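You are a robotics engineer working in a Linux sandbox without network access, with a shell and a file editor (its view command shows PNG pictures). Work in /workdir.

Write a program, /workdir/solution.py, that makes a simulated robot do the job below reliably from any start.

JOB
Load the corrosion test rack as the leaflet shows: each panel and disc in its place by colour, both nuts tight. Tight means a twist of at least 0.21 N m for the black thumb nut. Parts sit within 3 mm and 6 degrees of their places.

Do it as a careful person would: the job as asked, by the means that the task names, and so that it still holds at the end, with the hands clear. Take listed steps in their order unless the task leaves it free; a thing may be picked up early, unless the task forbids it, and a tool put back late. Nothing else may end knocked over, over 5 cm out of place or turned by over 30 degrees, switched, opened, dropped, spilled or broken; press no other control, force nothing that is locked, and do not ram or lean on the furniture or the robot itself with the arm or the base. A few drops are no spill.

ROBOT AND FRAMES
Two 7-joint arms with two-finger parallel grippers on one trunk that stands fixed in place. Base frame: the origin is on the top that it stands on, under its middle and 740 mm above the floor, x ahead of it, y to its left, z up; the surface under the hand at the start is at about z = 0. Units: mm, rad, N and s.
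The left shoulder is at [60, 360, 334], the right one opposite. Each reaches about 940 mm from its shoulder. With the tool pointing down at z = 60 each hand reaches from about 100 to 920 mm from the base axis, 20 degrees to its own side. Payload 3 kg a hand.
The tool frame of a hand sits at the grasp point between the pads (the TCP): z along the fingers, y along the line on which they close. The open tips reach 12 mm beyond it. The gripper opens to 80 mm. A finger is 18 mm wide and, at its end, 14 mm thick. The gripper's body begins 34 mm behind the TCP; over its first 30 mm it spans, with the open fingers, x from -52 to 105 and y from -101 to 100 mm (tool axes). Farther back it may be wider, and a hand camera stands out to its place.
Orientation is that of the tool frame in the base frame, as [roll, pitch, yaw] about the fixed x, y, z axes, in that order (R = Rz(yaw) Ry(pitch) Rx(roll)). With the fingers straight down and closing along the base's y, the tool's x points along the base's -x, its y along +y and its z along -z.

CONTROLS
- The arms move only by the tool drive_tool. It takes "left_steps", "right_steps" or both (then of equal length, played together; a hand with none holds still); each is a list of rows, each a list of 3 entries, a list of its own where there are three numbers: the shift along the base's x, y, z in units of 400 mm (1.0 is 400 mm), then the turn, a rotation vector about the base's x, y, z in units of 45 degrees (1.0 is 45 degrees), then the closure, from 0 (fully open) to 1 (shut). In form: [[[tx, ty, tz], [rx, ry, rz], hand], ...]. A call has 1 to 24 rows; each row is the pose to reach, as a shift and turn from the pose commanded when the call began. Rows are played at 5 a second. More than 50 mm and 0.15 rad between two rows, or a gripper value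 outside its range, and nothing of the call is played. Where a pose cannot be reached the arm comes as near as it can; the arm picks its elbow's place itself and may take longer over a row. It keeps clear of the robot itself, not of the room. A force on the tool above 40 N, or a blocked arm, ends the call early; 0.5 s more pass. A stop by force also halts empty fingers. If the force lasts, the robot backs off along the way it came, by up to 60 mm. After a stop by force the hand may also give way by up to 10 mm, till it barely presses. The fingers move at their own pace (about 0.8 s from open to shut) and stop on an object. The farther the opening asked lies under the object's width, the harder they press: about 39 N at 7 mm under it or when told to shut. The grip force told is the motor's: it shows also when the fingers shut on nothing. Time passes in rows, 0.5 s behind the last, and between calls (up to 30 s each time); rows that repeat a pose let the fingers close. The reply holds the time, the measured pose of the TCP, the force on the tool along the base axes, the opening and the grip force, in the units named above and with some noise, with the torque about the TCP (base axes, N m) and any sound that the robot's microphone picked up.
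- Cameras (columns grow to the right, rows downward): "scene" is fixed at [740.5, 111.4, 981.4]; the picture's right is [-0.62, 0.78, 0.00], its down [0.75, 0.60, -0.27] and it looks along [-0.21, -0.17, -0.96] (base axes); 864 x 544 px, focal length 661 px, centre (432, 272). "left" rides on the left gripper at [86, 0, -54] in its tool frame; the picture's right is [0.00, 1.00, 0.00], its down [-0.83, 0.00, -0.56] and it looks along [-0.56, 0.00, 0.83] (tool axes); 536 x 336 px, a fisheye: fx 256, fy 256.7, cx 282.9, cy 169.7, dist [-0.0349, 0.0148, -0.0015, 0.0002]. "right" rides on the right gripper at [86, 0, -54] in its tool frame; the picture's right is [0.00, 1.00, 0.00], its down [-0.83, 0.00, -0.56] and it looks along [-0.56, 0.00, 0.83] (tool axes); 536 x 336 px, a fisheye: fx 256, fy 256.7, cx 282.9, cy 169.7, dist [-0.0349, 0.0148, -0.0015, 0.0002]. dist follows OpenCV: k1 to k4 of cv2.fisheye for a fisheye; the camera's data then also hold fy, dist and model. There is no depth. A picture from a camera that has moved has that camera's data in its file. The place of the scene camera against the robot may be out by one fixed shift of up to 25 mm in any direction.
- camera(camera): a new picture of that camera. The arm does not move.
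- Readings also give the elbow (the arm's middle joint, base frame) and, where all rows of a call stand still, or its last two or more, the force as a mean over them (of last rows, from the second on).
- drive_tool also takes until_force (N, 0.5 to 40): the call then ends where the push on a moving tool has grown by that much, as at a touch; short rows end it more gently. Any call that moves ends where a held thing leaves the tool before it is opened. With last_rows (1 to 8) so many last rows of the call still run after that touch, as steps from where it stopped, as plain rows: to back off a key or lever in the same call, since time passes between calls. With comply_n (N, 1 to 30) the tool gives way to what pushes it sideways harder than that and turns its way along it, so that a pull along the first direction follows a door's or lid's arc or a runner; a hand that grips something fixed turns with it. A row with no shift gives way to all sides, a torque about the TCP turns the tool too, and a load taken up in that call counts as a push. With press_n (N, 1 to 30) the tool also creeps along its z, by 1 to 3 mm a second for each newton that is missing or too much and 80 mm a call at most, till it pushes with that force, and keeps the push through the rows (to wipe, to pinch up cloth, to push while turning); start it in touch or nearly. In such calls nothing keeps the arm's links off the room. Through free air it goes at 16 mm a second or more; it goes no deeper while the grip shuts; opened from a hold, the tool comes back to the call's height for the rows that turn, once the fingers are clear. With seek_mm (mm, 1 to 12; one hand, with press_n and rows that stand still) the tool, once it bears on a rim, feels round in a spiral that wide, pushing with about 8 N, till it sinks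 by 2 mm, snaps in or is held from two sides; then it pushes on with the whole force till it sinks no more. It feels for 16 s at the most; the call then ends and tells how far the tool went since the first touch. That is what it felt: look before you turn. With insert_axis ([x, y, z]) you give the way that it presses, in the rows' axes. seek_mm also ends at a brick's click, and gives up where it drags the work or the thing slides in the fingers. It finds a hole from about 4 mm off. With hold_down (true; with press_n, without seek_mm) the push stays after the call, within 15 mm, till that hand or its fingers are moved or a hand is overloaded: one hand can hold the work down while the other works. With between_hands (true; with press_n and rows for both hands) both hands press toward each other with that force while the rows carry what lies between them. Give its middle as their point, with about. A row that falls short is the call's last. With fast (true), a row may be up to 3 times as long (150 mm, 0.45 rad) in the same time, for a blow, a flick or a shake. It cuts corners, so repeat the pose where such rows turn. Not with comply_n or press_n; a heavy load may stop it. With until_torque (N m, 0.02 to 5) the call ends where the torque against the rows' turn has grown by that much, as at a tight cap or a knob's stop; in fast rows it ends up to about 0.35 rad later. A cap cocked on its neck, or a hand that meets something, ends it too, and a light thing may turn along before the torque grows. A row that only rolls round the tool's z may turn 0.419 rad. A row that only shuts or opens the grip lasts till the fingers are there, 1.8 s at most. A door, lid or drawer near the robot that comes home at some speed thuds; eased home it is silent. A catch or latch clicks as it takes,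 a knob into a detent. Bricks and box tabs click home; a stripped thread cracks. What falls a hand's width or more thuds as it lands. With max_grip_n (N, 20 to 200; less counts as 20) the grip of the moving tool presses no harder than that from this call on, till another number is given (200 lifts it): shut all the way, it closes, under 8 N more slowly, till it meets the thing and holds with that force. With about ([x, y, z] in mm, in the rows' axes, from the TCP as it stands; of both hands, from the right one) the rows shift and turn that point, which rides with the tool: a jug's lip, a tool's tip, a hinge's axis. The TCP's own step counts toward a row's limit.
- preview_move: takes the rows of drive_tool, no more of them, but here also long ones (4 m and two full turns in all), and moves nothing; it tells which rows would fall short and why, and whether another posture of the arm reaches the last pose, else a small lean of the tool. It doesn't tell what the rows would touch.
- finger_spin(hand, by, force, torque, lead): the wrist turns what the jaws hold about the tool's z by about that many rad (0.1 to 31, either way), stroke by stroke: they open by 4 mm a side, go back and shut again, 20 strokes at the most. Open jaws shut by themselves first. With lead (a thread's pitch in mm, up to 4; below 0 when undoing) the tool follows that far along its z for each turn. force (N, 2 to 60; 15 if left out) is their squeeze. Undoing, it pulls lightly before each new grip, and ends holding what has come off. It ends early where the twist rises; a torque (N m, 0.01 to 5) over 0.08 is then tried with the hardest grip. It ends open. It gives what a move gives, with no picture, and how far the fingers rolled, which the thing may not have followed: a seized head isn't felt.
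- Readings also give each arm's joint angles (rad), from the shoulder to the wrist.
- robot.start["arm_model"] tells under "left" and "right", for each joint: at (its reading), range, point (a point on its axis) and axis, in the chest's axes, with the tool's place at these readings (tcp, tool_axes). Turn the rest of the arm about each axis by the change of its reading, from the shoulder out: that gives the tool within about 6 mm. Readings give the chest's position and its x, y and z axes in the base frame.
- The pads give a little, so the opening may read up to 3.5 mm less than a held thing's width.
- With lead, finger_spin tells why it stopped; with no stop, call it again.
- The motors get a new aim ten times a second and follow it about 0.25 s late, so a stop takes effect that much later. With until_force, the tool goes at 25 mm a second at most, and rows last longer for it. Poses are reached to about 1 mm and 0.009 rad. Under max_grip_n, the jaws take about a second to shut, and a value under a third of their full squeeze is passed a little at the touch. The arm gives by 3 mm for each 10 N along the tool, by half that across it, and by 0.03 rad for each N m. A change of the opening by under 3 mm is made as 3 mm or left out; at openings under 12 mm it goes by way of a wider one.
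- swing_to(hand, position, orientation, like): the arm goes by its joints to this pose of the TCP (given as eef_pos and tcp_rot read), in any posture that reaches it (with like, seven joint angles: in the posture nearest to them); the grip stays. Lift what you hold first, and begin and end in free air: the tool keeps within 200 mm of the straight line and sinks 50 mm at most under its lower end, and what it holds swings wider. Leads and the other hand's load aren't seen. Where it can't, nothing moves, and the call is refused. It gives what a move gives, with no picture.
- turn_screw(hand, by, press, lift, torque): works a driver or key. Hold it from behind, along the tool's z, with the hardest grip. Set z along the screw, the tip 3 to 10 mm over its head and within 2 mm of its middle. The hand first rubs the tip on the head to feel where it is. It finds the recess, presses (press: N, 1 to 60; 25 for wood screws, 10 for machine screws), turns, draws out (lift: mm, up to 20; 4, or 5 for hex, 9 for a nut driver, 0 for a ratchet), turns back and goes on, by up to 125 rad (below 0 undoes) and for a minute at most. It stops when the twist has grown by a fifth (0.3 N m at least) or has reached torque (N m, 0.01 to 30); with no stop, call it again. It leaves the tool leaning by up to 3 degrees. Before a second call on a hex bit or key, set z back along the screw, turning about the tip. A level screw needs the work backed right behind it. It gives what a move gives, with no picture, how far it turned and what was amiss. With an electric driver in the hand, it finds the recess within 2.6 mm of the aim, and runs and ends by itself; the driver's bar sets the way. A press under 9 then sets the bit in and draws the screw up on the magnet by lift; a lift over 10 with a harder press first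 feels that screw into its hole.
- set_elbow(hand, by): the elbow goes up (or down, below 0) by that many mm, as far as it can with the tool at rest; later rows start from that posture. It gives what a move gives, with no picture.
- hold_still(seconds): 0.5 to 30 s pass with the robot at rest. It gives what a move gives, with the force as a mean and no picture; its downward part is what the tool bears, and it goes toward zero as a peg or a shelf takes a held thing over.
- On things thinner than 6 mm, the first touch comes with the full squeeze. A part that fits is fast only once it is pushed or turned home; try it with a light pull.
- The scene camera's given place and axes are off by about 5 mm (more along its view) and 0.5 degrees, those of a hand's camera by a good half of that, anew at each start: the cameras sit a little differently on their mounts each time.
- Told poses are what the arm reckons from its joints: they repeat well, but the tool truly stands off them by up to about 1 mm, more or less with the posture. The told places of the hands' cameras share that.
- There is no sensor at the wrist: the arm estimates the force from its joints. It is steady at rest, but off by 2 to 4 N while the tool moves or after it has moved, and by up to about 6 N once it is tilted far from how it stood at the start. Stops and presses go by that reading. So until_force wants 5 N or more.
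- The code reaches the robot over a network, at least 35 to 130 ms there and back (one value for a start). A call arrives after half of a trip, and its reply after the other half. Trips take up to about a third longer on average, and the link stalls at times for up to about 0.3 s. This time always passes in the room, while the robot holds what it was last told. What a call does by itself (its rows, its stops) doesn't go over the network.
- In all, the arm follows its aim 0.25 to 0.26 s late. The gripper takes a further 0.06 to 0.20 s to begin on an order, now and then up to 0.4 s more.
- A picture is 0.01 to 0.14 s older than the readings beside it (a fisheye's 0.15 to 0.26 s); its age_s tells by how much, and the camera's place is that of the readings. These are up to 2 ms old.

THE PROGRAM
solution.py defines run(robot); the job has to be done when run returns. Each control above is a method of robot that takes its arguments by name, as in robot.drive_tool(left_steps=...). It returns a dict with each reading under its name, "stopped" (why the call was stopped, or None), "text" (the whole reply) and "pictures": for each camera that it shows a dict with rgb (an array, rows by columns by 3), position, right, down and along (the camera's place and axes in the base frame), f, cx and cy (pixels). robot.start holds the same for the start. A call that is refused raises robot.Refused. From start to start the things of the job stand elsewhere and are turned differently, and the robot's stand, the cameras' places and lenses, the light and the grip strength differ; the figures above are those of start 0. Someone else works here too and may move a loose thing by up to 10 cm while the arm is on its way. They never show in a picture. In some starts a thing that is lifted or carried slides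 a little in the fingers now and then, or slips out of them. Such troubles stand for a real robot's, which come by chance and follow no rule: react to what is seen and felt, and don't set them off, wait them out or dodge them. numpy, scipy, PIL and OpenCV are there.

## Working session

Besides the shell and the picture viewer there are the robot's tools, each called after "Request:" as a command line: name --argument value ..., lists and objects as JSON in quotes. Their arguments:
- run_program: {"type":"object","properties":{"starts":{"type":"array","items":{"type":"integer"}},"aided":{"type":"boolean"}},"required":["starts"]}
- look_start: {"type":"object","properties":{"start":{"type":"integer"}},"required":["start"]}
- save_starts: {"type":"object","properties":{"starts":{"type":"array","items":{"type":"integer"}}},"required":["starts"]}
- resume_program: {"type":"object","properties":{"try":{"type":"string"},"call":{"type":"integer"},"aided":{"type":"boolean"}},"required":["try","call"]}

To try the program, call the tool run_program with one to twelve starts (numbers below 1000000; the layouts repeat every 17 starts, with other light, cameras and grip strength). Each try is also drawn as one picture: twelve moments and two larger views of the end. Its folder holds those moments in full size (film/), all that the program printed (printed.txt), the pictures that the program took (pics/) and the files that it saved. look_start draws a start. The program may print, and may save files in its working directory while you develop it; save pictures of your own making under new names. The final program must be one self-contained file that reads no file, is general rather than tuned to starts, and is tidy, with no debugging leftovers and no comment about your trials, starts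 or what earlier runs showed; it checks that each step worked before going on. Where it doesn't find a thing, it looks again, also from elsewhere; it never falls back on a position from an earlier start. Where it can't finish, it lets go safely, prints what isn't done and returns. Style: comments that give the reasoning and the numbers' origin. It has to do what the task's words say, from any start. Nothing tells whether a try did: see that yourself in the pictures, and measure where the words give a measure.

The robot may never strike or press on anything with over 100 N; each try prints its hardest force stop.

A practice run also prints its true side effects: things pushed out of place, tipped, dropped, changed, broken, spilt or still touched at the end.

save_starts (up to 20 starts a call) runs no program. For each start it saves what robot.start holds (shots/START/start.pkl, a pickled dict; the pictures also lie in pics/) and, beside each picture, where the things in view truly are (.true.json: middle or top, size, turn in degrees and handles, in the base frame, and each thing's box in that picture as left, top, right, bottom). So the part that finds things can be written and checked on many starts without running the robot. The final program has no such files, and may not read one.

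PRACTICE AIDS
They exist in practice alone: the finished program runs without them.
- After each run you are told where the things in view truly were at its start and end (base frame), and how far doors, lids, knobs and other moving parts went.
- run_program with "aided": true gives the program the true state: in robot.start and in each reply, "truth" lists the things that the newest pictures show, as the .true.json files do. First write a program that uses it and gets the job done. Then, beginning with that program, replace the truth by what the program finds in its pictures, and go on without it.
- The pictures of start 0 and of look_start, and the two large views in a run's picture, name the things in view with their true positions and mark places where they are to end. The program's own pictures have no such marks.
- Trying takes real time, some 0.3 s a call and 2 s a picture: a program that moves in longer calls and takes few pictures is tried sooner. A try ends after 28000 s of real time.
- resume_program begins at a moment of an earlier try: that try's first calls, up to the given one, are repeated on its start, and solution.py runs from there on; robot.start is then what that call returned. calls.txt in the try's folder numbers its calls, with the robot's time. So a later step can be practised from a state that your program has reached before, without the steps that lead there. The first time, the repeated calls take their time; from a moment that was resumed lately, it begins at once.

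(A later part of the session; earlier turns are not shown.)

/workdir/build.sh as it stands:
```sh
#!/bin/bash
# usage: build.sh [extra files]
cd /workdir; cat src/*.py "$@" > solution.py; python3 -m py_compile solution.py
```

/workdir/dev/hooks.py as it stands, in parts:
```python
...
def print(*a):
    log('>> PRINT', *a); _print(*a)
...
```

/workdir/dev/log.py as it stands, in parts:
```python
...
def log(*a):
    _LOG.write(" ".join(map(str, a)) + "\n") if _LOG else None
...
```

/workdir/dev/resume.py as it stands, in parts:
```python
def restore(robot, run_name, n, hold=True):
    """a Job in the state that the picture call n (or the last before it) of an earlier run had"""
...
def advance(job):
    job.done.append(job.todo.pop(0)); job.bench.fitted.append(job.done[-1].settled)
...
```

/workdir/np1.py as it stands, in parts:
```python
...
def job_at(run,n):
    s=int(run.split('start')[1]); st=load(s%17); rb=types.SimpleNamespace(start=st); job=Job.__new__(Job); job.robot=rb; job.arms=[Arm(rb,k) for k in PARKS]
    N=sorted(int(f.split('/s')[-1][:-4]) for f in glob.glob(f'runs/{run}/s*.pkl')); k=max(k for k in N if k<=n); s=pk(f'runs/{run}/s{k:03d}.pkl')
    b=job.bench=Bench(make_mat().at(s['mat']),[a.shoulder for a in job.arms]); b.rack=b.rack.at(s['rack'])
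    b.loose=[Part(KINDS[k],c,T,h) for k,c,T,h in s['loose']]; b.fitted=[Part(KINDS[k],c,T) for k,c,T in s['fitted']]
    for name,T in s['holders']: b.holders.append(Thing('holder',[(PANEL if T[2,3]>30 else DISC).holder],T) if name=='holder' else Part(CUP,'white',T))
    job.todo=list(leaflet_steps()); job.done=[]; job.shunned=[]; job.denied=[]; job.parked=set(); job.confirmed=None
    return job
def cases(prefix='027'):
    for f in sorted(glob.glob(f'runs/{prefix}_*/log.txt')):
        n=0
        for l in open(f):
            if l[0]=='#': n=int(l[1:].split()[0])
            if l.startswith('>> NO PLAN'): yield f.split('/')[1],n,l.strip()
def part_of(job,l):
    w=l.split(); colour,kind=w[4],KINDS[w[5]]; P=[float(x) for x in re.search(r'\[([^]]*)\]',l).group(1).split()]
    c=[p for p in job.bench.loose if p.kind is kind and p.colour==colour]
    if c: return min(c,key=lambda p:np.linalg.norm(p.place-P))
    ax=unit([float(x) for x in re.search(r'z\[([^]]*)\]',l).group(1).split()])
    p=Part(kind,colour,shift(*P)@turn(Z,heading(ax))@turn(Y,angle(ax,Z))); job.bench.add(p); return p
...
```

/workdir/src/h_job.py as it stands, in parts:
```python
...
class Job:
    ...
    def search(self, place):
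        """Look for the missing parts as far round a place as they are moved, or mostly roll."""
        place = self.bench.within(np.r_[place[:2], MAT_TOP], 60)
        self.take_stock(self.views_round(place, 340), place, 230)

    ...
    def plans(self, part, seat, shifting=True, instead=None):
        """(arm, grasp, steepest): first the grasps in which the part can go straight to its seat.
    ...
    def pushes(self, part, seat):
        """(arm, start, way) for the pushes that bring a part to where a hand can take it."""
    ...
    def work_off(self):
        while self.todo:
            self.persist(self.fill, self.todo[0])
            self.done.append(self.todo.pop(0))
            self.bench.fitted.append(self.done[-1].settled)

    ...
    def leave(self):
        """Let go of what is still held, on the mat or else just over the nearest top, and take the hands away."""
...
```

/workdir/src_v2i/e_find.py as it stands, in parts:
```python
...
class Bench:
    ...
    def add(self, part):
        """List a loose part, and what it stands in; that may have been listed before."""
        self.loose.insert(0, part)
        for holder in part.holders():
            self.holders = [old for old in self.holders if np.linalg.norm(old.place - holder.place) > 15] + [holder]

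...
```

```bash
cd /workdir && tail -12 runs/041_start147/calls.txt; tail -12 runs/041_start150/calls.txt; grep '>>' runs/041_start147/log.txt | tail -8; grep '>>' runs/041_start150/log.txt | tail -8; cat src/f_arm.py
```

```text
604 1118.2 s camera
605 1119.4 s drive_tool
606 1120.7 s drive_tool
607 1126.3 s drive_tool
608 1131.0 s drive_tool
609 1132.0 s drive_tool
610 1133.1 s drive_tool
611 1134.5 s drive_tool
612 1134.6 s camera
613 1139.8 s drive_tool
614 1140.8 s drive_tool
615 1145.9 s drive_tool
423 744.4 s drive_tool
424 744.4 s camera
425 747.4 s preview_move
426 752.2 s drive_tool
427 752.2 s camera
428 752.3 s preview_move
429 757.1 s drive_tool
430 757.1 s camera
431 762.2 s drive_tool
432 763.9 s drive_tool
433 769.1 s drive_tool
434 770.1 s drive_tool
>> SEATED brass disc on stud 2 1 [-0.41  0.17 -0.64] [ 1.3   0.46 -0.  ] 0.75 0.75 True
>> recognise white spacer [597.1 -283.9 16.0] z[-0.00 -0.00 1.00] h60.0 -> [597.3 -283.2 15.6] z[0.00 0.01 1.00] h60.0 0.61
>> PICKED 0s white spacer [597.1 -283.9 16.0] z[-0.00 -0.00 1.00] h-0.0 right stage None held [-0.1 0.0 6.4] z[0.00 -0.00 -1.00] h-179.9
>> sight [-1.5 -0.3 6.8] z[-0.03 0.00 -1.00] h-179.9 agree 0.59 0.57 0.51 True rack [464.2 9.8 0.0] z[0.00 0.00 1.00] h0.1 
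>> LOWER white spacer on stud 1 True
>> SEATED white spacer on stud 1 1 [ 0.17 -0.03  0.93] [ 1.83  0.25 -0.  ] 0.74 0.74 True
>> NO PLAN 4s white spacer [608.0 -34.0 17.6] z[-0.90 0.44 0.00] h154.6
>> PRINT Stopped: no hand can take the white spacer where it lies. Not done: white spacer on stud 2, black nut on stud 1, black nut on stud 2, tube in the socket, funnel on the tube.
>> lean 1s brass disc [487.6 -142.4 40.7] z[0.40 0.42 0.82] h44.9 0.65
>> lean 1s brass disc [531.8 -85.9 38.4] z[-0.92 -0.33 0.21] h-165.2 -0.05
>> find brass disc 3s 0.65 [488, -142, 41] t35
>> lean 1s brass disc [487.7 -142.6 41.8] z[0.41 0.41 0.82] h29.6 0.69
>> find brass disc 1s 0.69 [488, -143, 42] t35
>> inspect brass disc [487.6 -142.4 40.7] z[0.40 0.42 0.82] h44.9 -> brass disc [487.7 -142.6 41.8] z[0.41 0.41 0.82] h29.6
>> NO PLAN 3s brass disc [487.7 -142.6 41.8] z[0.41 0.41 0.82] h29.6
>> PRINT Stopped: no hand can take the brass disc where it lies. Not done: brass disc on stud 2, white spacer on stud 1, white spacer on stud 2, black nut on stud 1, black nut on stud 2, tube in the socket, funnel on the tube.


# ---------------------------------------------------------------- the arms

DOWN = np.diag([-1.0, 1, -1, 1])
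FULL_GAP = 80.0
WRIST = (0, 0, -210)    # in the tool's frame
STRETCHED = 0.6         # the elbow's angle from which bending it less gains hardly any reach


def tool(place, yaw=0.0, lean=0.0):
    """A tool pose with the fingers down; a lean above 0 lifts the hand's camera."""
    return shift(*place) @ turn(Z, yaw) @ turn(Y, lean) @ DOWN


def steps_between(A, B, mm, rad):
    twist = twist_to(A, B)
    n = 1 + int(0.999 * max(np.linalg.norm(twist[:3]) / mm, np.linalg.norm(twist[3:]) / rad))
    return [nudge(A, twist * k / n) for k in range(1, n + 1)]


class Arm:
    def __init__(self, robot, side):
        self.robot, self.side = robot, side
        self.note(robot.start)
        self.aim = self.pose
        self.opening = min(self.gap, FULL_GAP)
        self.mount, self.cast = np.eye(4), 0.0      # what the survey finds out about the hand's camera
        self.held = None    # the part between the fingers, in the tool's frame
        self.width = 0.0    # and the jaws' opening on it
        model = robot.start["arm_model"][side]
        chest = shift(*robot.start["chest position"])
        chest[:3, :3] = np.array(robot.start["chest axes"]).T
        self.zero, self.limits = np.array(model["at"]), np.array(model["range"])
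        self.pivots, self.axes = apply(chest, model["point"]), unit(model["axis"]) @ chest[:3, :3].T
        self.tool_at_zero = self.pose
        self.shoulder = self.pivots[1]
        self.other_shoulder = self.shoulder * [1, -1, 1]
        self.camera = inv(self.pose) @ View(robot.start["pictures"][side]).told
        # With the tool down, this yaw against the arm's own heading is the middle of the last joint's range.
        self.mid_roll = 0.0
        self.mid_roll = self.posture(self.pose)[6] + np.degrees(self.limits[6].mean() - self.zero[6]) * self.axes[6, 2]

    def note(self, reply):
        self.reply = reply
        self.pose = shift(*reply[self.side + "_eef_pos"])
        self.pose[:3, :3] = Rotation.from_euler("xyz", reply[self.side + "_tcp_rot"]).as_matrix()
        self.gap = reply[self.side + "_finger_gap"]
        self.joints = np.array(reply[self.side + "_joint angles"])
        self.elbow = np.array(reply[self.side + "_elbow"])
        self.torque = reply[self.side + "_torque"][2]

    @property
    def bulk(self):
        """Points on the hand and on what it holds, in the tool's frame."""
        return BULK if self.held is None else np.vstack([BULK, self.held.rim()])

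    def lowest(self, pose):
        return apply(pose, self.bulk)[:, 2].min()

    # ---- reach

    def forward(self, joints):
        """The tool's pose and the Jacobian at these joint angles."""
        T, pivots, axes = np.eye(4), [], []
        turns = Rotation.from_rotvec(self.axes * (joints - self.zero)[:, None]).as_matrix()
        for pivot, axis, R in zip(self.pivots, self.axes, turns):
            pivots.append(apply(T, pivot))
            axes.append(T[:3, :3] @ axis)
            link = shift(*(pivot - R @ pivot))
            link[:3, :3] = R
            T = T @ link
        T = T @ self.tool_at_zero
        return T, np.vstack([np.cross(axes, T[:3, 3] - np.array(pivots)).T, np.array(axes).T])

    def solve(self, pose):
        """The joint angles for a pose in the plain posture, with the elbow up; None out of reach."""
        joints, scale = self.zero.copy(), np.array([1, 1, 1, 300, 300, 300.0])
        here, there = self.posture(self.tool_at_zero), self.posture(pose)
        joints[6] += np.radians(there[6] - here[6]) * self.axes[6, 2]
        joints[0] += np.radians(self.bearing(there[:3]) - self.bearing(here[:3])) * self.axes[0, 2]
        for _ in range(25):
            T, J = self.forward(joints)
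            miss, J = twist_to(T, pose) * scale, J * scale[:, None]
            if np.linalg.norm(miss) < 1.0:
                return joints
            back = J.T @ inv(J @ J.T + 100 * np.eye(6))
            elbow_up = -0.3 * joints * np.eye(7)[2]
            step = back @ (miss - J @ elbow_up) + elbow_up
            joints = joints + step * min(1, 0.5 / np.abs(step).max())
            joints[3] = max(joints[3], STRETCHED)
        return None

    def room(self, pose):
        """How far (rad) the nearest joint is from its limit at a pose; the elbow also from being stretched."""
        # The robot keeps the wrist this far from its own shoulder, and from the other arm's upright part.
        wrist = apply(pose, WRIST)
        crowded = np.linalg.norm(wrist - self.shoulder) < 285 or np.linalg.norm((wrist - self.other_shoulder)[:2]) < 220
        joints = None if crowded else self.solve(pose)
        if joints is None:
            return -1.0
        return min((joints - self.limits[:, 0]).min(), (self.limits[:, 1] - joints).min(), joints[3] - STRETCHED)

    def bearing(self, place):
        return heading(place - self.shoulder)

    def posture(self, pose):
        """A pose as its place, its lean (a rotation vector) and its roll from the middle of the wrist's range."""
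        lean = unit(np.cross(-Z, pose[:3, 2])) * np.radians(angle(-Z, pose[:3, 2]))
        yaw = heading(-Rotation.from_rotvec(-lean).apply(pose[:3, 0]))
        return np.r_[pose[:3, 3], lean, (yaw - self.bearing(pose[:3, 3]) - self.mid_roll + 180) % 360 - 180]

    def course(self, goal, height):
        """Poses from here to goal that keep the hand and what it holds above height on the way.

        The roll goes the way that the wrist can, and the hand keeps 280 mm from the shoulder,
        about where the folded elbow meets its limit.
        """
        a, b = self.posture(self.aim), self.posture(goal)
        nearest = min(280, *(np.linalg.norm((p[:3] - self.shoulder)[:2]) for p in (a, b)))
        legs = int(np.ceil(np.abs((b - a) / [110, 110, 110, 0.35, 0.35, 0.35, 20]).max() + 1e-6))
        poses = []
        for p in np.linspace(a, b, legs + 1):
            out = p[:2] - self.shoulder[:2]
            p[:2] = self.shoulder[:2] + unit(out) * max(np.linalg.norm(out), nearest)
            pose = nudge(tool(p[:3], p[6] + self.mid_roll + self.bearing(p[:3])), np.r_[0, 0, 0, p[3:6]])
            poses.append(raised(pose, max(0, height - self.lowest(pose))))
        return poses + [goal]

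    def reaches(self, poses):
        """Whether the robot itself finds that the hand can go through these poses."""
        with suppress(self.robot.Refused):
            reply = self.robot.preview_move(**{self.side + "_steps": self.rows(poses[-24:])})
            return "fall short" not in reply["text"]
        return False

    # ---- motion

    def rows(self, poses):
        rows, last = [], np.zeros(3)
        for pose in poses:
            step, rotation = np.split(twist_to(self.aim, pose), 2)
            # Beyond half a turn the rotation vector has to go on growing instead of jumping round.
            last = min(rotation, rotation - 2 * np.pi * unit(rotation), key=lambda r: np.linalg.norm(r - last))
            rows.append([(step / 400).tolist(), (last / (np.pi / 4)).tolist(), float(1 - self.opening / FULL_GAP)])
        return rows

    def drive(self, poses, **options):
        """Play up to 24 poses as rows, and tell whether the hand was stopped short."""
        try:
            self.note(self.robot.drive_tool(**{self.side + "_steps": self.rows(poses)}, **options))
        except self.robot.Refused:
            return True
        stopped = bool(self.reply["stopped"]) or "out of reach" in self.reply["text"]
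        # Rows count from the commanded pose, which isn't told. The measured one scatters
        # by 1 mm round it, so it corrects the reckoning only a little, unless that is lost.
        off = twist_to(poses[-1], self.pose)
        lost = stopped or np.linalg.norm(off[:3]) > 3 or np.linalg.norm(off[3:]) > 0.03
        self.aim = self.pose if lost else nudge(poses[-1], 0.3 * off)
        return stopped

    def move(self, *poses, pace=40.0, **options):
        """Go straight through the poses, pace mm a row, and rest for a row; tells whether that was stopped."""
        rows = [row for A, B in zip([self.aim, *poses], poses) for row in steps_between(A, B, pace, 0.13)]
        if len(rows) < 24:
            return self.drive(rows + rows[-1:], **options)
        return self.drive(rows[:23], **options) or self.move(*rows[23:], pace=pace, **options)

    def jaws(self, opening, **options):
        self.opening = float(np.clip(opening, 0, FULL_GAP))
        return self.drive([self.aim], **options)

    def unroll(self):
        """Roll the tool till the last joint is in the middle of its range, which may be the longer way round."""
        roll = np.degrees(self.limits[6].mean() - self.joints[6]) * (self.axes[6] @ self.tool_at_zero[:3, 2])
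        self.move(self.aim @ turn(Z, roll / 2), self.aim @ turn(Z, roll))

    def tuck(self):
        """Raise the elbow if it has swung out sideways, where it could meet the furniture."""
        sideways = unit(np.cross(Z, apply(self.pose, WRIST) - self.shoulder))
        if abs((self.elbow - self.shoulder) @ sideways) > 80:
            self.note(self.robot.set_elbow(hand=self.side, by=300))

    @property
    def wound(self):
        """Whether the arm has twisted itself, as it does where the tool comes into line with the forearm."""
        return abs(self.joints[4]) > 1.7 or abs(self.joints[2]) > 1.3

    def swing(self, pose):
        """Go to a pose by the joints and end in the plain posture, if the robot finds a way."""
        plain = self.solve(pose)
        with suppress(self.robot.Refused):
            self.note(self.robot.swing_to(hand=self.side, position=pose[:3, 3].tolist(),
                                          orientation=Rotation.from_matrix(pose[:3, :3]).as_euler("xyz").tolist(),
                                          like=(self.zero if plain is None else plain).tolist()))
            self.aim = self.pose

    def look(self):
        """A picture of the hand's camera; the arm has by then crept on, as the camera's place tells."""
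        view = View(self.robot.camera(camera=self.side)["pictures"][self.side], self.mount, self.cast)
        self.pose = view.told @ inv(self.camera)
        view.hand = [PALM.at(self.pose), make_fingers(self.gap).at(self.pose)]
        return view
```

```bash
cd /workdir && cat > np4.py <<'E'
from np1 import *
for run,n,l in cases('041'):
    job=job_at(run,n); p=part_of(job,l); job.todo=job.todo[len(job.bench.fitted):]; t=time.time()
    r=next(job.plans(p,job.todo[0]),None)
    print(run,n,p.name,job.todo[0].name,'plan',r and (r[0].side,r[1].pose.round(2),r[1].opening,r[2]),round(time.time()-t))
    t=time.time(); r=next(job.pushes(p,job.todo[0]),None)
    print('push',r and (r[0].side,r[1].round(2),r[2].round()),round(time.time()-t))
E
python3 np4.py; grep -n 'spacer' runs/041_start147/log.txt | grep -v 'recognise\|sight\|LOWER\|SEATED' | cut -c1-220 | tail -20
```

```text
041_start147 612 white spacer white spacer on stud 1 plan None 7
push ('right', array([[-4.3000e-01, -8.7000e-01, -2.5000e-01,  5.7971e+02],
       [-7.5000e-01,  5.0000e-01, -4.3000e-01, -1.7770e+01],
       [ 5.0000e-01,  0.0000e+00, -8.7000e-01,  2.4080e+01],
       [ 0.0000e+00,  0.0000e+00,  0.0000e+00,  1.0000e+00]]), array([ 20., -11.,   0.])) 15
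041_start150 430 brass disc brass disc on stud 2 plan ('right', array([[-7.0000e-01, -7.1000e-01,  1.2000e-01,  4.8716e+02],
       [-7.0000e-01,  7.1000e-01,  1.2000e-01, -1.4314e+02],
       [-1.7000e-01,  0.0000e+00, -9.9000e-01,  4.6240e+01],
       [ 0.0000e+00,  0.0000e+00,  0.0000e+00,  1.0000e+00]]), 60, np.float64(25.264389682754647)) 1
push ('right', array([[-7.1000e-01, -7.0000e-01,  6.0000e-02,  5.2071e+02],
       [-7.0000e-01,  7.1000e-01,  6.0000e-02, -1.7576e+02],
       [-9.0000e-02,  0.0000e+00, -1.0000e+00,  4.0950e+01],
       [ 0.0000e+00,  0.0000e+00,  0.0000e+00,  1.0000e+00]]), array([-16.,  16.,   0.])) 2
96:>> inspect white spacer [653.0 -211.9 15.6] z[0.00 0.00 1.00] h-0.0 -> white spacer [652.1 -211.9 15.6] z[0.00 0.00 1.00] h-0.0
101:>> find white spacer 0s 0.69 [639, -396, 8] t0
102:>> inspect white spacer [638.6 -396.2 7.8] z[0.00 0.00 1.00] h-0.0 -> white spacer [639.0 -396.4 7.7] z[0.00 0.00 1.00] h-0.0
107:>> find white spacer 0s 0.68 [656, -270, 16] t0
108:>> inspect white spacer [657.0 -269.9 15.7] z[-0.00 0.00 1.00] h0.0 -> white spacer [656.0 -269.6 15.8] z[-0.00 -0.00 1.00] h-0.0
419:>> PICKED 0s white spacer [656.0 -269.6 15.8] z[-0.00 -0.00 1.00] h-0.0 right stage None held [-0.4 0.0 6.8] z[0.00 -0.00 -1.00] h-179.8
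440:>> PICKED 0s white spacer [639.0 -396.4 7.7] z[0.00 0.00 1.00] h-0.0 right stage None held [-0.3 -0.0 6.4] z[0.00 0.00 -1.00] h-179.9
443:>> PRINT Trying again: the white spacer slipped out of the fingers.
448:>> lean 1s white spacer [609.4 -35.9 23.9] z[0.27 0.77 0.58] h67.2 0.46
449:>> lean 1s white spacer [653.2 -211.4 15.3] z[-0.11 -0.04 0.99] h-135.4 0.67
450:>> find white spacer 3s 0.51 [608, -35, 16] t0
455:>> lean 1s white spacer [607.7 -33.5 16.7] z[0.91 -0.41 -0.08] h156.7 0.52
456:>> find white spacer 1s 0.58 [608, -34, 18] t90
457:>> inspect white spacer [608.4 -35.0 16.0] z[-0.00 -0.00 1.00] h0.0 -> white spacer [608.0 -34.0 17.6] z[-0.90 0.44 0.00] h154.6
465:>> PICKED 0s white spacer [652.1 -211.9 15.6] z[0.00 0.00 1.00] h-0.0 right stage None held [-0.2 0.0 6.6] z[-0.00 -0.00 -1.00] h180.0
567:>> PICKED 0s white spacer [583.6 -403.8 8.0] z[0.00 -0.00 1.00] h0.0 right stage None held [0.1 -0.0 6.3] z[-0.00 0.00 -1.00] h179.7
587:>> PICKED 0s white spacer [431.7 -419.0 7.7] z[-0.00 -0.00 1.00] h-0.0 right stage None held [0.4 0.0 6.7] z[-0.00 -0.00 -1.00] h-179.8
646:>> PICKED 0s white spacer [597.1 -283.9 16.0] z[-0.00 -0.00 1.00] h-0.0 right stage None held [-0.1 0.0 6.4] z[0.00 -0.00 -1.00] h-179.9
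660:>> NO PLAN 4s white spacer [608.0 -34.0 17.6] z[-0.90 0.44 0.00] h154.6
661:>> PRINT Stopped: no hand can take the white spacer where it lies. Not done: white spacer on stud 2, black nut on stud 1, black nut on stud 2, tube in the socket, funnel on the tube.
```

```bash
cd /workdir && cat > exp/e41.py <<'E'
def experiment(robot):
    t = robot.start['t']; log('>> t', t)
    if t > 1000:
        job = restore(robot, '041_start147', 612, hold=False); advance(job)
    else:
        job = restore(robot, '041_start150', 430, hold=False); job.search(np.array([488., -142, 41]))
    job.parked.add(job.arms[1])
    job.todo = job.todo[:2]
    try: job.work_off()
    finally: job.leave()
E
./build.sh dev/log.py dev/hooks.py dev/resume.py exp/e41.py
```

```text
(no output)
```

Request:
resume_program --try "041_start147" --call 612

```text
start 147: the program ran to its end; ended at 1510 s after 135 calls; force stops 1, the hardest at 40 N; side effects: none; picture: runs/042_start147/film.png
truly, at the start (base frame, mm): steel disc middle [465.0, -246.0, 20.0], turned 90.0 degrees; nylon spacer middle [597.0, -284.0, 16.0], turned -103.0 degrees; copper disc middle [390.0, -312.0, 20.0], turned 90.0 degrees; nylon spacer middle [652.0, -212.0, 16.0], turned -40.0 degrees; brass disc middle [390.0, -180.0, 20.0], turned 90.0 degrees; nylon spacer middle [432.0, -419.0, 8.0], turned 121.0 degrees; steel disc middle [465.0, -312.0, 20.0], turned 90.0 degrees; nylon spacer middle [639.0, -396.0, 8.0], turned -154.0 degrees; copper disc middle [465.0, -180.0, 20.0], turned 90.0 degrees; nylon spacer middle [656.0, -270.0, 16.0], turned -41.0 degrees; brass disc middle [390.0, -246.0, 20.0], turned 90.0 degrees; nylon spacer middle [584.0, -404.0, 8.0], turned 91.0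 degrees; red scribed panel middle [385.0, 300.0, 48.0], turned 90.0 degrees; white scribed panel middle [460.0, 215.0, 48.0], turned 90.0 degrees; blue scribed panel middle [385.0, 215.0, 48.0], turned 90.0 degrees; green scribed panel middle [460.0, 300.0, 48.0], turned 90.0 degrees
truly, at the end (base frame, mm): steel disc middle [500.0, -3.0, 62.0], turned 171.0 degrees; nylon spacer middle [499.0, -86.0, 93.0], turned -52.0 degrees; copper disc middle [499.0, -3.0, 41.0], turned 167.0 degrees; nylon spacer middle [499.0, -3.0, 51.0], turned 30.0 degrees; brass disc middle [499.0, -3.0, 83.0], turned 150.0 degrees; nylon spacer middle [500.0, -3.0, 72.0], turned -114.0 degrees; steel disc middle [499.0, -86.0, 40.0], turned 99.0 degrees; nylon spacer middle [500.0, -3.0, 93.0], turned -38.0 degrees; copper disc middle [499.0, -86.0, 82.0], turned 117.0 degrees; nylon spacer middle [498.0, -86.0, 51.0], turned 25.0 degrees; brass disc middle [499.0, -86.0, 61.0], turned 102.0 degrees; nylon spacer middle [499.0, -86.0, 72.0], turned 171.0 degrees; red scribed panel middle [409.0, -87.0, 69.0], turned 90.0 degrees; white scribed panel middle [410.0, -23.0, 69.0], turned 90.0 degrees; blue scribed panel middle [410.0, 41.0, 69.0], turned 90.0 degrees; green scribed panel middle [411.0, 106.0, 69.0], turned -90.0 degrees
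Trying again: the white spacer had to be pushed clear.
The black nut on stud 1 is tight: it withstands 0.39 N m.
```

```bash
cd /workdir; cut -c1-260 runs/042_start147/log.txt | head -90
```

```text
>> t 1134.6
#1 camera left
>> NO PLAN 8s white spacer [608.0 -34.0 17.6] z[-0.90 0.44 0.00] h154.6
#3 t1163 drive r n13  p[580.1, -17.7, 94.1] F[-0.7, 1.7, 2.0] T-0.04 q[0.6, 0.8, 0.1, 1.4, -0.3, 1.4, -0.3] gap0.0/24  
#4 t1167 drive r n16 until_force=9 p[580.2, -17.5, 22.9] F[-0.9, 0.2, 6.5] T-0.1 q[0.6, 1.0, 0.1, 1.4, -0.3, 1.3, -0.3] gap0.0/24  
#5 t1168 drive r n2  p[580.3, -17.4, 24.1] F[0.8, 0.9, 3.0] T-0.17 q[0.6, 1.0, 0.1, 1.4, -0.3, 1.3, -0.3] gap0.0/23  
#6 t1170 drive r n6 until_force=9 p[599.4, -29.9, 24.1] F[0.4, 2.2, 1.3] T-0.05 q[0.6, 1.0, 0.1, 1.3, -0.3, 1.3, -0.3] gap0.0/24  
#7 t1171 drive r n2  p[597.1, -28.2, 23.8] F[1.3, 1.8, 1.1] T-0.08 q[0.6, 1.0, 0.1, 1.3, -0.3, 1.3, -0.3] gap0.0/24  
#8 t1173 drive r n6  p[597.0, -27.9, 94.1] F[0.3, 3.2, 0.4] T-0.08 q[0.6, 0.8, 0.1, 1.4, -0.3, 1.4, -0.3] gap0.0/24  
>> PRINT Trying again: the white spacer had to be pushed clear.
#10 t1176 drive r n13  p[548.2, -73.0, 243.4] F[0.8, 1.2, 2.3] T0.03 q[0.5, 0.2, 0.1, 2.0, 0.0, 1.0, 0.2] gap0.0/24  
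#11 camera right
#13 t1181 drive r n21  p[680.8, -111.3, 243.8] F[1.7, 0.7, 2.0] T0.0 q[0.2, 0.4, 0.2, 1.7, -0.2, 1.0, -1.7] gap0.0/24  
#14 camera right
>> lean 1s white spacer [620.6 -41.3 18.7] z[0.83 -0.47 0.31] h-21.6 0.45
>> lean 1s white spacer [470.1 -179.5 22.1] z[-0.60 0.18 0.78] h132.5 0.42
>> find white spacer 3s 0.54 [619, -41, 18] t90
#16 t1190 drive r n21  p[594.0, -50.0, 149.6] F[-1.0, 1.6, 1.0] T0.03 q[0.5, 0.5, -0.0, 1.9, 0.0, 0.9, 0.2] gap0.0/23  
#17 camera right
#19 t1195 drive r n21  p[635.9, -61.2, 149.7] F[-0.1, -0.3, 2.0] T0.0 q[0.3, 0.5, 0.2, 1.8, -0.3, 0.8, -1.6] gap0.0/24  
#20 camera right
>> lean 1s white spacer [620.0 -41.6 19.0] z[-0.80 0.54 -0.28] h-39.5 0.44
>> find white spacer 1s 0.53 [618, -40, 18] t90
>> inspect white spacer [619.2 -41.0 17.7] z[-0.79 0.61 -0.00] h-41.0 -> white spacer [618.3 -40.4 17.6] z[-0.87 0.49 -0.00] h-25.4
#22 t1206 drive r n23  p[627.9, -47.0, 167.9] F[2.8, 0.5, 1.7] T-0.07 q[0.3, 0.8, 0.1, 1.3, 0.5, 1.6, 0.2] gap34.0/0  
#23 t1208 drive r n9  p[626.4, -45.1, 69.3] F[2.3, 2.2, 3.1] T0.17 q[0.3, 1.1, 0.1, 1.1, 0.6, 1.6, 0.7] gap34.0/0  
#24 camera right
>> recognise white spacer [618.3 -40.4 17.6] z[0.87 -0.49 0.00] h-25.4 -> [618.5 -40.7 17.6] z[0.87 -0.50 0.00] h-22.5 0.71
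#25 t1210 drive r n2  p[626.0, -45.2, 46.0] F[1.8, 3.7, 2.9] T0.15 q[0.3, 1.1, 0.1, 1.1, 0.6, 1.6, 0.7] gap34.0/0  
#26 t1211 drive r n5 until_force=9 p[626.5, -45.3, 24.5] F[3.5, 2.4, 2.6] T0.18 q[0.3, 1.2, 0.1, 1.0, 0.6, 1.6, 0.6] gap34.0/0  
#27 t1213 drive r n1 max_grip_n=200.0 p[626.5, -45.4, 24.5] F[3.4, 2.8, 2.5] T0.21 q[0.3, 1.2, 0.1, 1.0, 0.6, 1.6, 0.6] gap17.8/31  
#28 t1214 drive r n4  p[626.0, -45.1, 54.2] F[2.9, 1.1, 0.3] T-0.1 q[0.3, 1.1, 0.1, 1.1, 0.6, 1.6, 0.7] gap17.8/31  
>> PICKED 4s white spacer [618.3 -40.4 17.6] z[-0.87 0.49 -0.00] h-25.4 right stage 79.96396629839475 held [0.2 -0.0 11.5] z[-0.61 -0.00 -0.79] h-179.8
#30 t1220 drive r n23  p[624.7, -115.1, 83.2] F[-0.8, -0.3, 0.8] T-0.23 q[0.0, 0.6, 0.4, 2.1, 0.8, 0.3, -1.8] gap17.8/31  
#31 t1221 drive r n2  p[624.3, -115.0, 47.2] F[1.3, 1.3, 1.8] T0.11 q[0.0, 0.7, 0.4, 2.1, 0.9, 0.3, -1.8] gap17.8/32  
#32 t1223 drive r n7 until_force=6 p[624.5, -115.8, 27.3] F[0.0, 2.2, 2.6] T-0.05 q[-0.0, 0.7, 0.4, 2.0, 0.9, 0.2, -1.9] gap17.8/31 stopped in row 7: TOUCH 
#33 t1224 drive r n1  p[624.5, -115.8, 27.2] F[0.2, 2.7, 1.9] T-0.06 q[-0.0, 0.7, 0.4, 2.0, 0.9, 0.2, -1.9] gap25.9/0  
#34 t1225 drive r n2  p[624.5, -115.8, 27.2] F[0.3, 2.7, 1.9] T-0.06 q[-0.0, 0.7, 0.4, 2.0, 0.9, 0.2, -1.9] gap25.9/0  
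#35 t1227 drive r n4  p[624.5, -115.3, 72.5] F[1.3, -0.9, 1.0] T0.07 q[0.0, 0.6, 0.4, 2.1, 0.8, 0.3, -1.8] gap25.9/0  
#37 t1231 drive r n16  p[599.7, -116.4, 149.6] F[-0.5, 1.3, 2.0] T-0.05 q[0.6, 0.4, -0.1, 2.0, 0.1, 0.8, 0.1] gap25.9/0  
#38 camera right
#40 t1236 drive r n21  p[641.5, -132.8, 150.0] F[-2.1, 1.2, 1.5] T-0.1 q[0.3, 0.5, 0.1, 1.9, -0.2, 0.7, -1.6] gap25.9/0  
#41 camera right
>> find white spacer 0s 0.71 [626, -111, 16] t0
>> inspect white spacer [626.1 -109.7 16.0] z[0.00 0.00 1.00] h74.8 -> white spacer [625.9 -110.8 15.7] z[-0.00 0.00 1.00] h0.0
>> SET DOWN white spacer [625.9 -110.8 15.7] z[-0.00 0.00 1.00] h0.0
#43 t1241 drive r n20  p[626.1, -110.9, 66.9] F[0.9, 1.3, 1.4] T-0.13 q[0.5, 0.6, -0.0, 1.9, 0.0, 0.6, -0.4] gap33.7/0  
#44 camera right
>> recognise white spacer [625.9 -110.8 15.7] z[-0.00 0.00 1.00] h45.0 -> [626.2 -110.2 15.6] z[-0.00 0.01 1.00] h45.0 0.63
#45 t1243 drive r n2  p[626.1, -109.5, 44.0] F[0.8, 2.1, 1.7] T-0.07 q[0.5, 0.7, -0.1, 1.9, 0.1, 0.6, -0.4] gap33.7/0  
#46 t1244 drive r n5 until_force=9 p[626.2, -109.6, 22.3] F[-0.1, -0.1, -1.2] T0.0 q[0.5, 0.7, -0.1, 1.9, 0.1, 0.5, -0.4] gap33.7/0  
#47 t1246 drive r n1 max_grip_n=200.0 p[626.2, -109.7, 22.4] F[-0.1, -0.1, -1.3] T0.0 q[0.5, 0.7, -0.1, 1.9, 0.1, 0.5, -0.4] gap19.2/31  
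#48 t1247 drive r n4  p[625.8, -109.7, 52.2] F[-0.4, 1.6, -0.4] T-0.11 q[0.5, 0.6, -0.1, 1.9, 0.1, 0.6, -0.4] gap19.2/31  
>> PICKED 0s white spacer [625.9 -110.8 15.7] z[-0.00 0.00 1.00] h0.0 right stage None held [0.3 0.0 6.8] z[0.00 -0.00 -1.00] h-179.9
#50 t1252 drive r n20  p[498.6, -1.9, 147.5] F[-0.9, 0.7, 1.7] T-0.15 q[0.4, 0.3, 0.3, 2.2, -0.1, 0.7, -1.6] gap19.2/31  
#51 camera right
>> sight [-0.7 0.3 7.2] z[-0.02 0.01 -1.00] h-179.9 agree 0.62 0.62 0.61 True rack [464.9 9.9 0.0] z[0.00 0.00 1.00] h0.1 
#52 t1253 drive r n2  p[500.2, -2.4, 140.3] F[-0.1, 1.1, 1.4] T-0.12 q[0.5, 0.3, 0.2, 2.2, -0.1, 0.7, -1.6] gap19.2/30  
#53 t1254 drive r n10 until_force=9 p[500.5, -2.5, 135.0] F[-0.8, -0.1, 1.4] T-0.01 q[0.5, 0.4, 0.2, 2.2, -0.1, 0.6, -1.6] gap19.2/31 stopped in row 3: TOUCH 
#54 t1260 drive r n3 press_n=8 seek_mm=4 insert_axis=[-0.0, -0.0, -1.0] p[498.8, -1.1, 99.1] F[-0.8, 1.3, 2.6] T-0.09 q[0.5, 0.4, 0.2, 2.2, -0.1, 0.6, -1.6] gap19.2/31 stopped in row 3: it sank and bears again, or is held from two sides {'the right tool went s
>> LOWER white spacer on stud 2 True
#55 t1261 drive r n1  p[498.7, -1.1, 99.0] F[-1.0, 1.4, 1.8] T-0.11 q[0.5, 0.4, 0.2, 2.2, -0.1, 0.6, -1.6] gap27.0/0  
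#56 t1262 drive r n2  p[498.8, -1.1, 99.1] F[-1.0, 1.4, 1.7] T-0.1 q[0.5, 0.4, 0.2, 2.2, -0.1, 0.6, -1.6] gap27.0/0  
#57 t1263 drive r n4  p[499.1, -1.0, 143.5] F[-0.7, -0.4, 1.3] T-0.18 q[0.4, 0.3, 0.2, 2.2, -0.1, 0.7, -1.6] gap27.0/0  
#58 camera right
>> SEATED white spacer on stud 2 1 [-0.11 -0.36  0.93] [1.79 1.45 0.  ] 0.71 0.71 True
#60 t1266 drive r n8  p[613.2, -7.9, 72.3] F[-0.5, 1.3, 0.9] T-0.14 q[0.4, 0.7, 0.1, 1.8, -0.1, 0.7, -1.4] gap41.1/0  
#61 camera right
>> recognise black nut [612.7 -8.2 16.6] z[0.00 0.00 1.00] h120.0 -> [612.5 -7.7 16.8] z[-0.00 0.00 1.00] h120.0 0.72
#62 t1267 drive r n2  p[612.6, -7.0, 49.8] F[0.2, 2.2, 1.5] T-0.06 q[0.4, 0.7, 0.1, 1.8, -0.2, 0.7, -1.4] gap41.1/0  
#63 t1269 drive r n5 until_force=9 p[612.7, -8.0, 27.0] F[1.4, 1.3, 1.8] T-0.08 q[0.4, 0.8, 0.1, 1.8, -0.2, 0.6, -1.4] gap41.1/0  
#64 t1270 drive r n1 max_grip_n=200.0 p[612.7, -8.1, 28.3] F[1.5, 1.6, 1.6] T-0.1 q[0.4, 0.8, 0.1, 1.8, -0.2, 0.6, -1.4] gap26.6/31  
#65 t1271 drive r n4  p[612.4, -7.6, 57.6] F[0.0, 0.0, 0.8] T-0.08 q[0.4, 0.7, 0.1, 1.8, -0.1, 0.7, -1.4] gap26.6/31  
>> PICKED 0s black nut [612.7 -8.2 16.6] z[0.00 0.00 1.00] h-0.0 right stage None held [-0.5 -0.0 11.5] z[-0.00 0.00 -1.00] h-180.0
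#67 t1274 drive r n9  p[499.4, -85.1, 151.2] F[-0.3, 0.6, -0.1] T-0.09 q[0.4, 0.2, 0.2, 2.3, -0.1, 0.6, -1.2] gap26.3/31  
#68 camera right
>> sight [-0.8 0.1 14.5] z[-0.01 0.00 -1.00] h-180.0 agree 0.50 0.65 0.51 True rack [464.4 9.8 0.0] z[0.00 0.00 1.00] h0.2 
#69 t1275 drive r n2  p[500.1, -86.3, 147.8] F[0.3, 1.3, -0.4] T-0.04 q[0.4, 0.2, 0.2, 2.3, -0.0, 0.6, -1.3] gap26.3/31  
#70 t1276 drive r n7 until_force=9 p[499.7, -85.9, 143.3] F[-2.1, 1.7, 1.8] T-0.2 q[0.4, 0.2, 0.2, 2.3, -0.0, 0.6, -1.2] gap26.3/31 stopped in row 3: TOUCH 
#71 t1283 drive r n3 press_n=8 seek_mm=4 insert_axis=[-0.0, -0.0, -1.0] p[499.3, -86.2, 131.7] F[-0.3, -0.7, 2.2] T-0.07 q[0.4, 0.2, 0.2, 2.3, -0.1, 0.6, -1.2] gap26.3/31 stopped in row 3: it sank and bears again, or is held from two sides {'the right tool wen
>> LOWER black nut on stud 1 True
#72 t1284 drive r n1  p[499.2, -86.2, 131.6] F[-0.2, 0.5, 1.5] T-0.06 q[0.4, 0.2, 0.2, 2.3, -0.1, 0.6, -1.2] gap38.1/0  
#73 t1285 drive r n2  p[499.1, -85.1, 124.0] F[-1.2, -0.1, 0.8] T-0.06 q[0.4, 0.3, 0.1, 2.3, -0.1, 0.5, -1.2] gap38.1/0  
#74 t1349 finge r n0 by=31 lead=1.5 force=15 torque=0.33 p[499.4, -86.0, 119.4] F[-0.8, 1.2, 0.8] T0.03 q[0.7, 0.3, -0.1, 2.3, 0.0, 0.5, 1.9] gap41.8/0  {'fingers rolled': 18.85, 'strokes': 7}
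#75 t1413 finge r n0 by=31 lead=1.5 force=15 torque=0.33 p[498.6, -86.6, 116.8] F[0.5, -0.3, 1.0] T-0.1 q[1.3, 0.4, -0.7, 2.3, 0.5, 0.6, 2.1] gap41.8/0  {'fingers rolled': 16.232, 'strokes': 6}
#76 t1438 finge r n0 by=31 lead=1.5 force=15 torque=0.33 p[499.1, -85.9, 115.8] F[-0.1, 0.8, 0.9] T-0.04 q[0.9, 0.3, -0.4, 2.3, 0.2, 0.5, 1.0] gap41.8/0 the twist at the wrist rose to the torque asked for {'fingers rolled': 2.356, 'strokes': 3}
#77 t1442 drive r n15  p[499.0, -86.2, 115.5] F[-1.2, 0.2, 2.0] T-0.1 q[0.6, 0.3, -0.1, 2.3, 0.0, 0.5, -0.6] gap38.9/0  
#78 t1443 drive r n6  p[498.3, -85.3, 115.7] F[-0.3, 0.9, -0.7] T-0.08 q[0.5, 0.3, 0.0, 2.3, -0.0, 0.5, -1.2] gap38.9/0  
#79 t1444 drive r n1  p[498.5, -85.3, 115.7] F[1.7, 2.0, 0.0] T-0.09 q[0.5, 0.3, 0.0, 2.3, -0.0, 0.5, -1.2] gap27.4/32  
#80 t1446 drive r n4  p[498.5, -84.9, 115.7] F[-0.2, -0.2, 1.2] T0.01 q[0.5, 0.3, 0.0, 2.3, -0.0, 0.5, -1.1] gap26.6/31  
```

View /workdir/runs/042_start147/film.png

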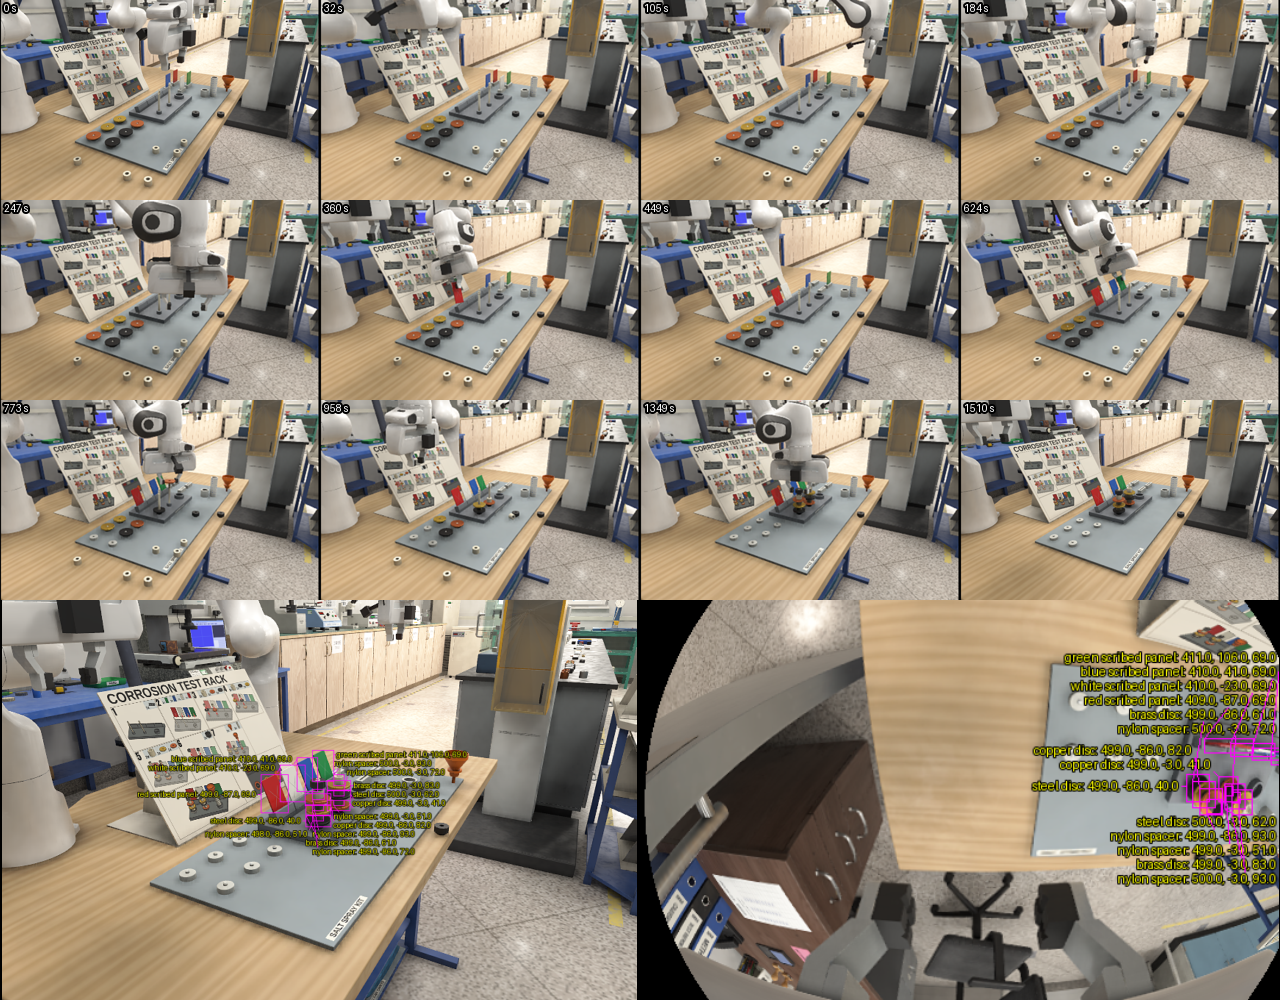

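Request:
resume_program --try "041_start150" --call 430

```text
start 150: the program ran to its end; ended at 1170 s after 222 calls; force stops 0; side effects: none; picture: runs/043_start150/film.png
truly, at the start (base frame, mm): steel disc middle [609.0, -234.0, 20.0], turned 135.0 degrees; nylon spacer middle [839.0, -225.0, 8.0], turned -126.0 degrees; copper disc middle [602.0, -334.0, 20.0], turned 135.0 degrees; nylon spacer middle [745.0, -216.0, 16.0], turned 147.0 degrees; brass disc middle [509.0, -240.0, 20.0], turned 135.0 degrees; nylon spacer middle [762.0, -305.0, 8.0], turned -60.0 degrees; steel disc middle [655.0, -281.0, 20.0], turned 135.0 degrees; nylon spacer middle [443.0, -269.0, 9.0], turned -39.0 degrees; copper disc middle [562.0, -187.0, 20.0], turned 135.0 degrees; nylon spacer middle [750.0, -355.0, 8.0], turned 95.0 degrees; brass disc middle [556.0, -287.0, 20.0], turned 135.0 degrees; nylon spacer middle [614.0, -132.0, 16.0], turned -27.0 degrees; red scribed panel middle [166.0, 95.0, 48.0], turned 135.0 degrees; white scribed panel middle [279.0, 88.0, 48.0], turned 135.0 degrees; blue scribed panel middle [226.0, 35.0, 48.0], turned 135.0 degrees; green scribed panel middle [219.0, 148.0, 48.0], turned 135.0 degrees
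truly, at the end (base frame, mm): steel disc middle [519.0, -97.0, 41.0], turned -180.0 degrees; nylon spacer middle [519.0, -97.0, 72.0], turned -34.0 degrees; copper disc middle [460.0, -38.0, 41.0], turned -169.0 degrees; nylon spacer middle [461.0, -38.0, 72.0], turned -139.0 degrees; brass disc middle [488.0, -142.0, 41.0], turned 142.0 degrees; nylon spacer middle [460.0, -38.0, 51.0], turned 8.0 degrees; steel disc middle [460.0, -38.0, 62.0], turned -131.0 degrees; nylon spacer middle [443.0, -269.0, 9.0], turned -39.0 degrees; copper disc middle [519.0, -97.0, 83.0], turned 134.0 degrees; nylon spacer middle [519.0, -96.0, 51.0], turned -179.0 degrees; brass disc middle [519.0, -96.0, 62.0], turned -177.0 degrees; nylon spacer middle [614.0, -132.0, 16.0], turned -27.0 degrees; red scribed panel middle [457.0, -161.0, 69.0], turned 135.0 degrees; white scribed panel middle [412.0, -116.0, 69.0], turned 135.0 degrees; blue scribed panel middle [366.0, -70.0, 69.0], turned 135.0 degrees; green scribed panel middle [321.0, -25.0, 69.0], turned 135.0 degrees
Trying again: the brass disc is no longer where it was.
Trying again: the brass disc is no longer where it was.
Trying again: the brass disc is no longer where it was.
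Trying again: the brass disc doesn't lie as was thought.
Trying again: the brass disc is no longer where it was.
Trying again: the brass disc is no longer where it was.
Trying again: the brass disc is no longer where it was.
Trying again: the brass disc doesn't lie as was thought.
Trying again: the brass disc doesn't lie as was thought.
Trying again: the brass disc is no longer where it was.
Trying again: the brass disc is no longer where it was.
Trying again: the brass disc doesn't lie as was thought.
Traceback (most recent call last):
  File "solution.py", line 2388, in run
    try: experiment(Spy(robot))
         ~~~~~~~~~~^^^^^^^^^^^^
  File "solution.py", line 2399, in experiment
    try: job.work_off()
         ~~~~~~~~~~~~^^
  File "solution.py", line 2217, in work_off
    self.persist(self.fill, self.todo[0])
    ~~~~~~~~~~~~^^^^^^^^^^^^^^^^^^^^^^^^^
  File "solution.py", line 2164, in persist
    raise Hopeless(f"the {seat.name} failed time and again")
<run_path>.Hopeless: the brass disc on stud 2 failed time and again
```

```bash
cd /workdir; grep -n -i 'above 40\|40 N\|overload\|force on the tool [a-z]* [a-z]* [0-9]' runs/041_start151/log.txt runs/041_start153/log.txt runs/041_start147/log.txt | cut -c1-420
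```

```text
runs/041_start151/log.txt:303:#293 t588 drive r n3 press_n=8 seek_mm=4 insert_axis=[-0.0, -0.0, -1.0] p[498.7, -201.4, 112.1] F[0.9, 0.7, -1.4] T0.19 q[-0.5, 0.3, 0.8, 2.5, -0.5, 0.5, -1.4] gap44.0/20 stopped in row 3: the force on the tool passed its limit at 40 N (the readings are from after the stop) {'the right tool went since the first touch': [-0.8, 0.8, -20.0]}
runs/041_start153/log.txt:349:#331 t622 drive r n3 press_n=8 seek_mm=4 insert_axis=[-0.0, -0.0, -1.0] p[498.2, -83.4, 86.8] F[1.5, -0.4, -0.4] T0.0 q[0.0, 0.4, 0.5, 2.3, -0.4, 0.5, -0.9] gap44.9/43 stopped in row 3: the force on the tool passed its limit at 40 N (the readings are from after the stop) {'the right tool went since the first touch': [-1.0, 0.7, -20.6]}
runs/041_start147/log.txt:504:#479 t930 drive r n10 until_force=9 p[378.3, -269.6, 21.7] F[1.7, 1.2, 2.3] T0.04 q[0.2, 0.3, 0.0, 2.8, -0.6, 0.2, -0.2] gap59.9/0 stopped in row 10: the force on the tool passed its limit at 40 N (the readings are from after the stop) 
```

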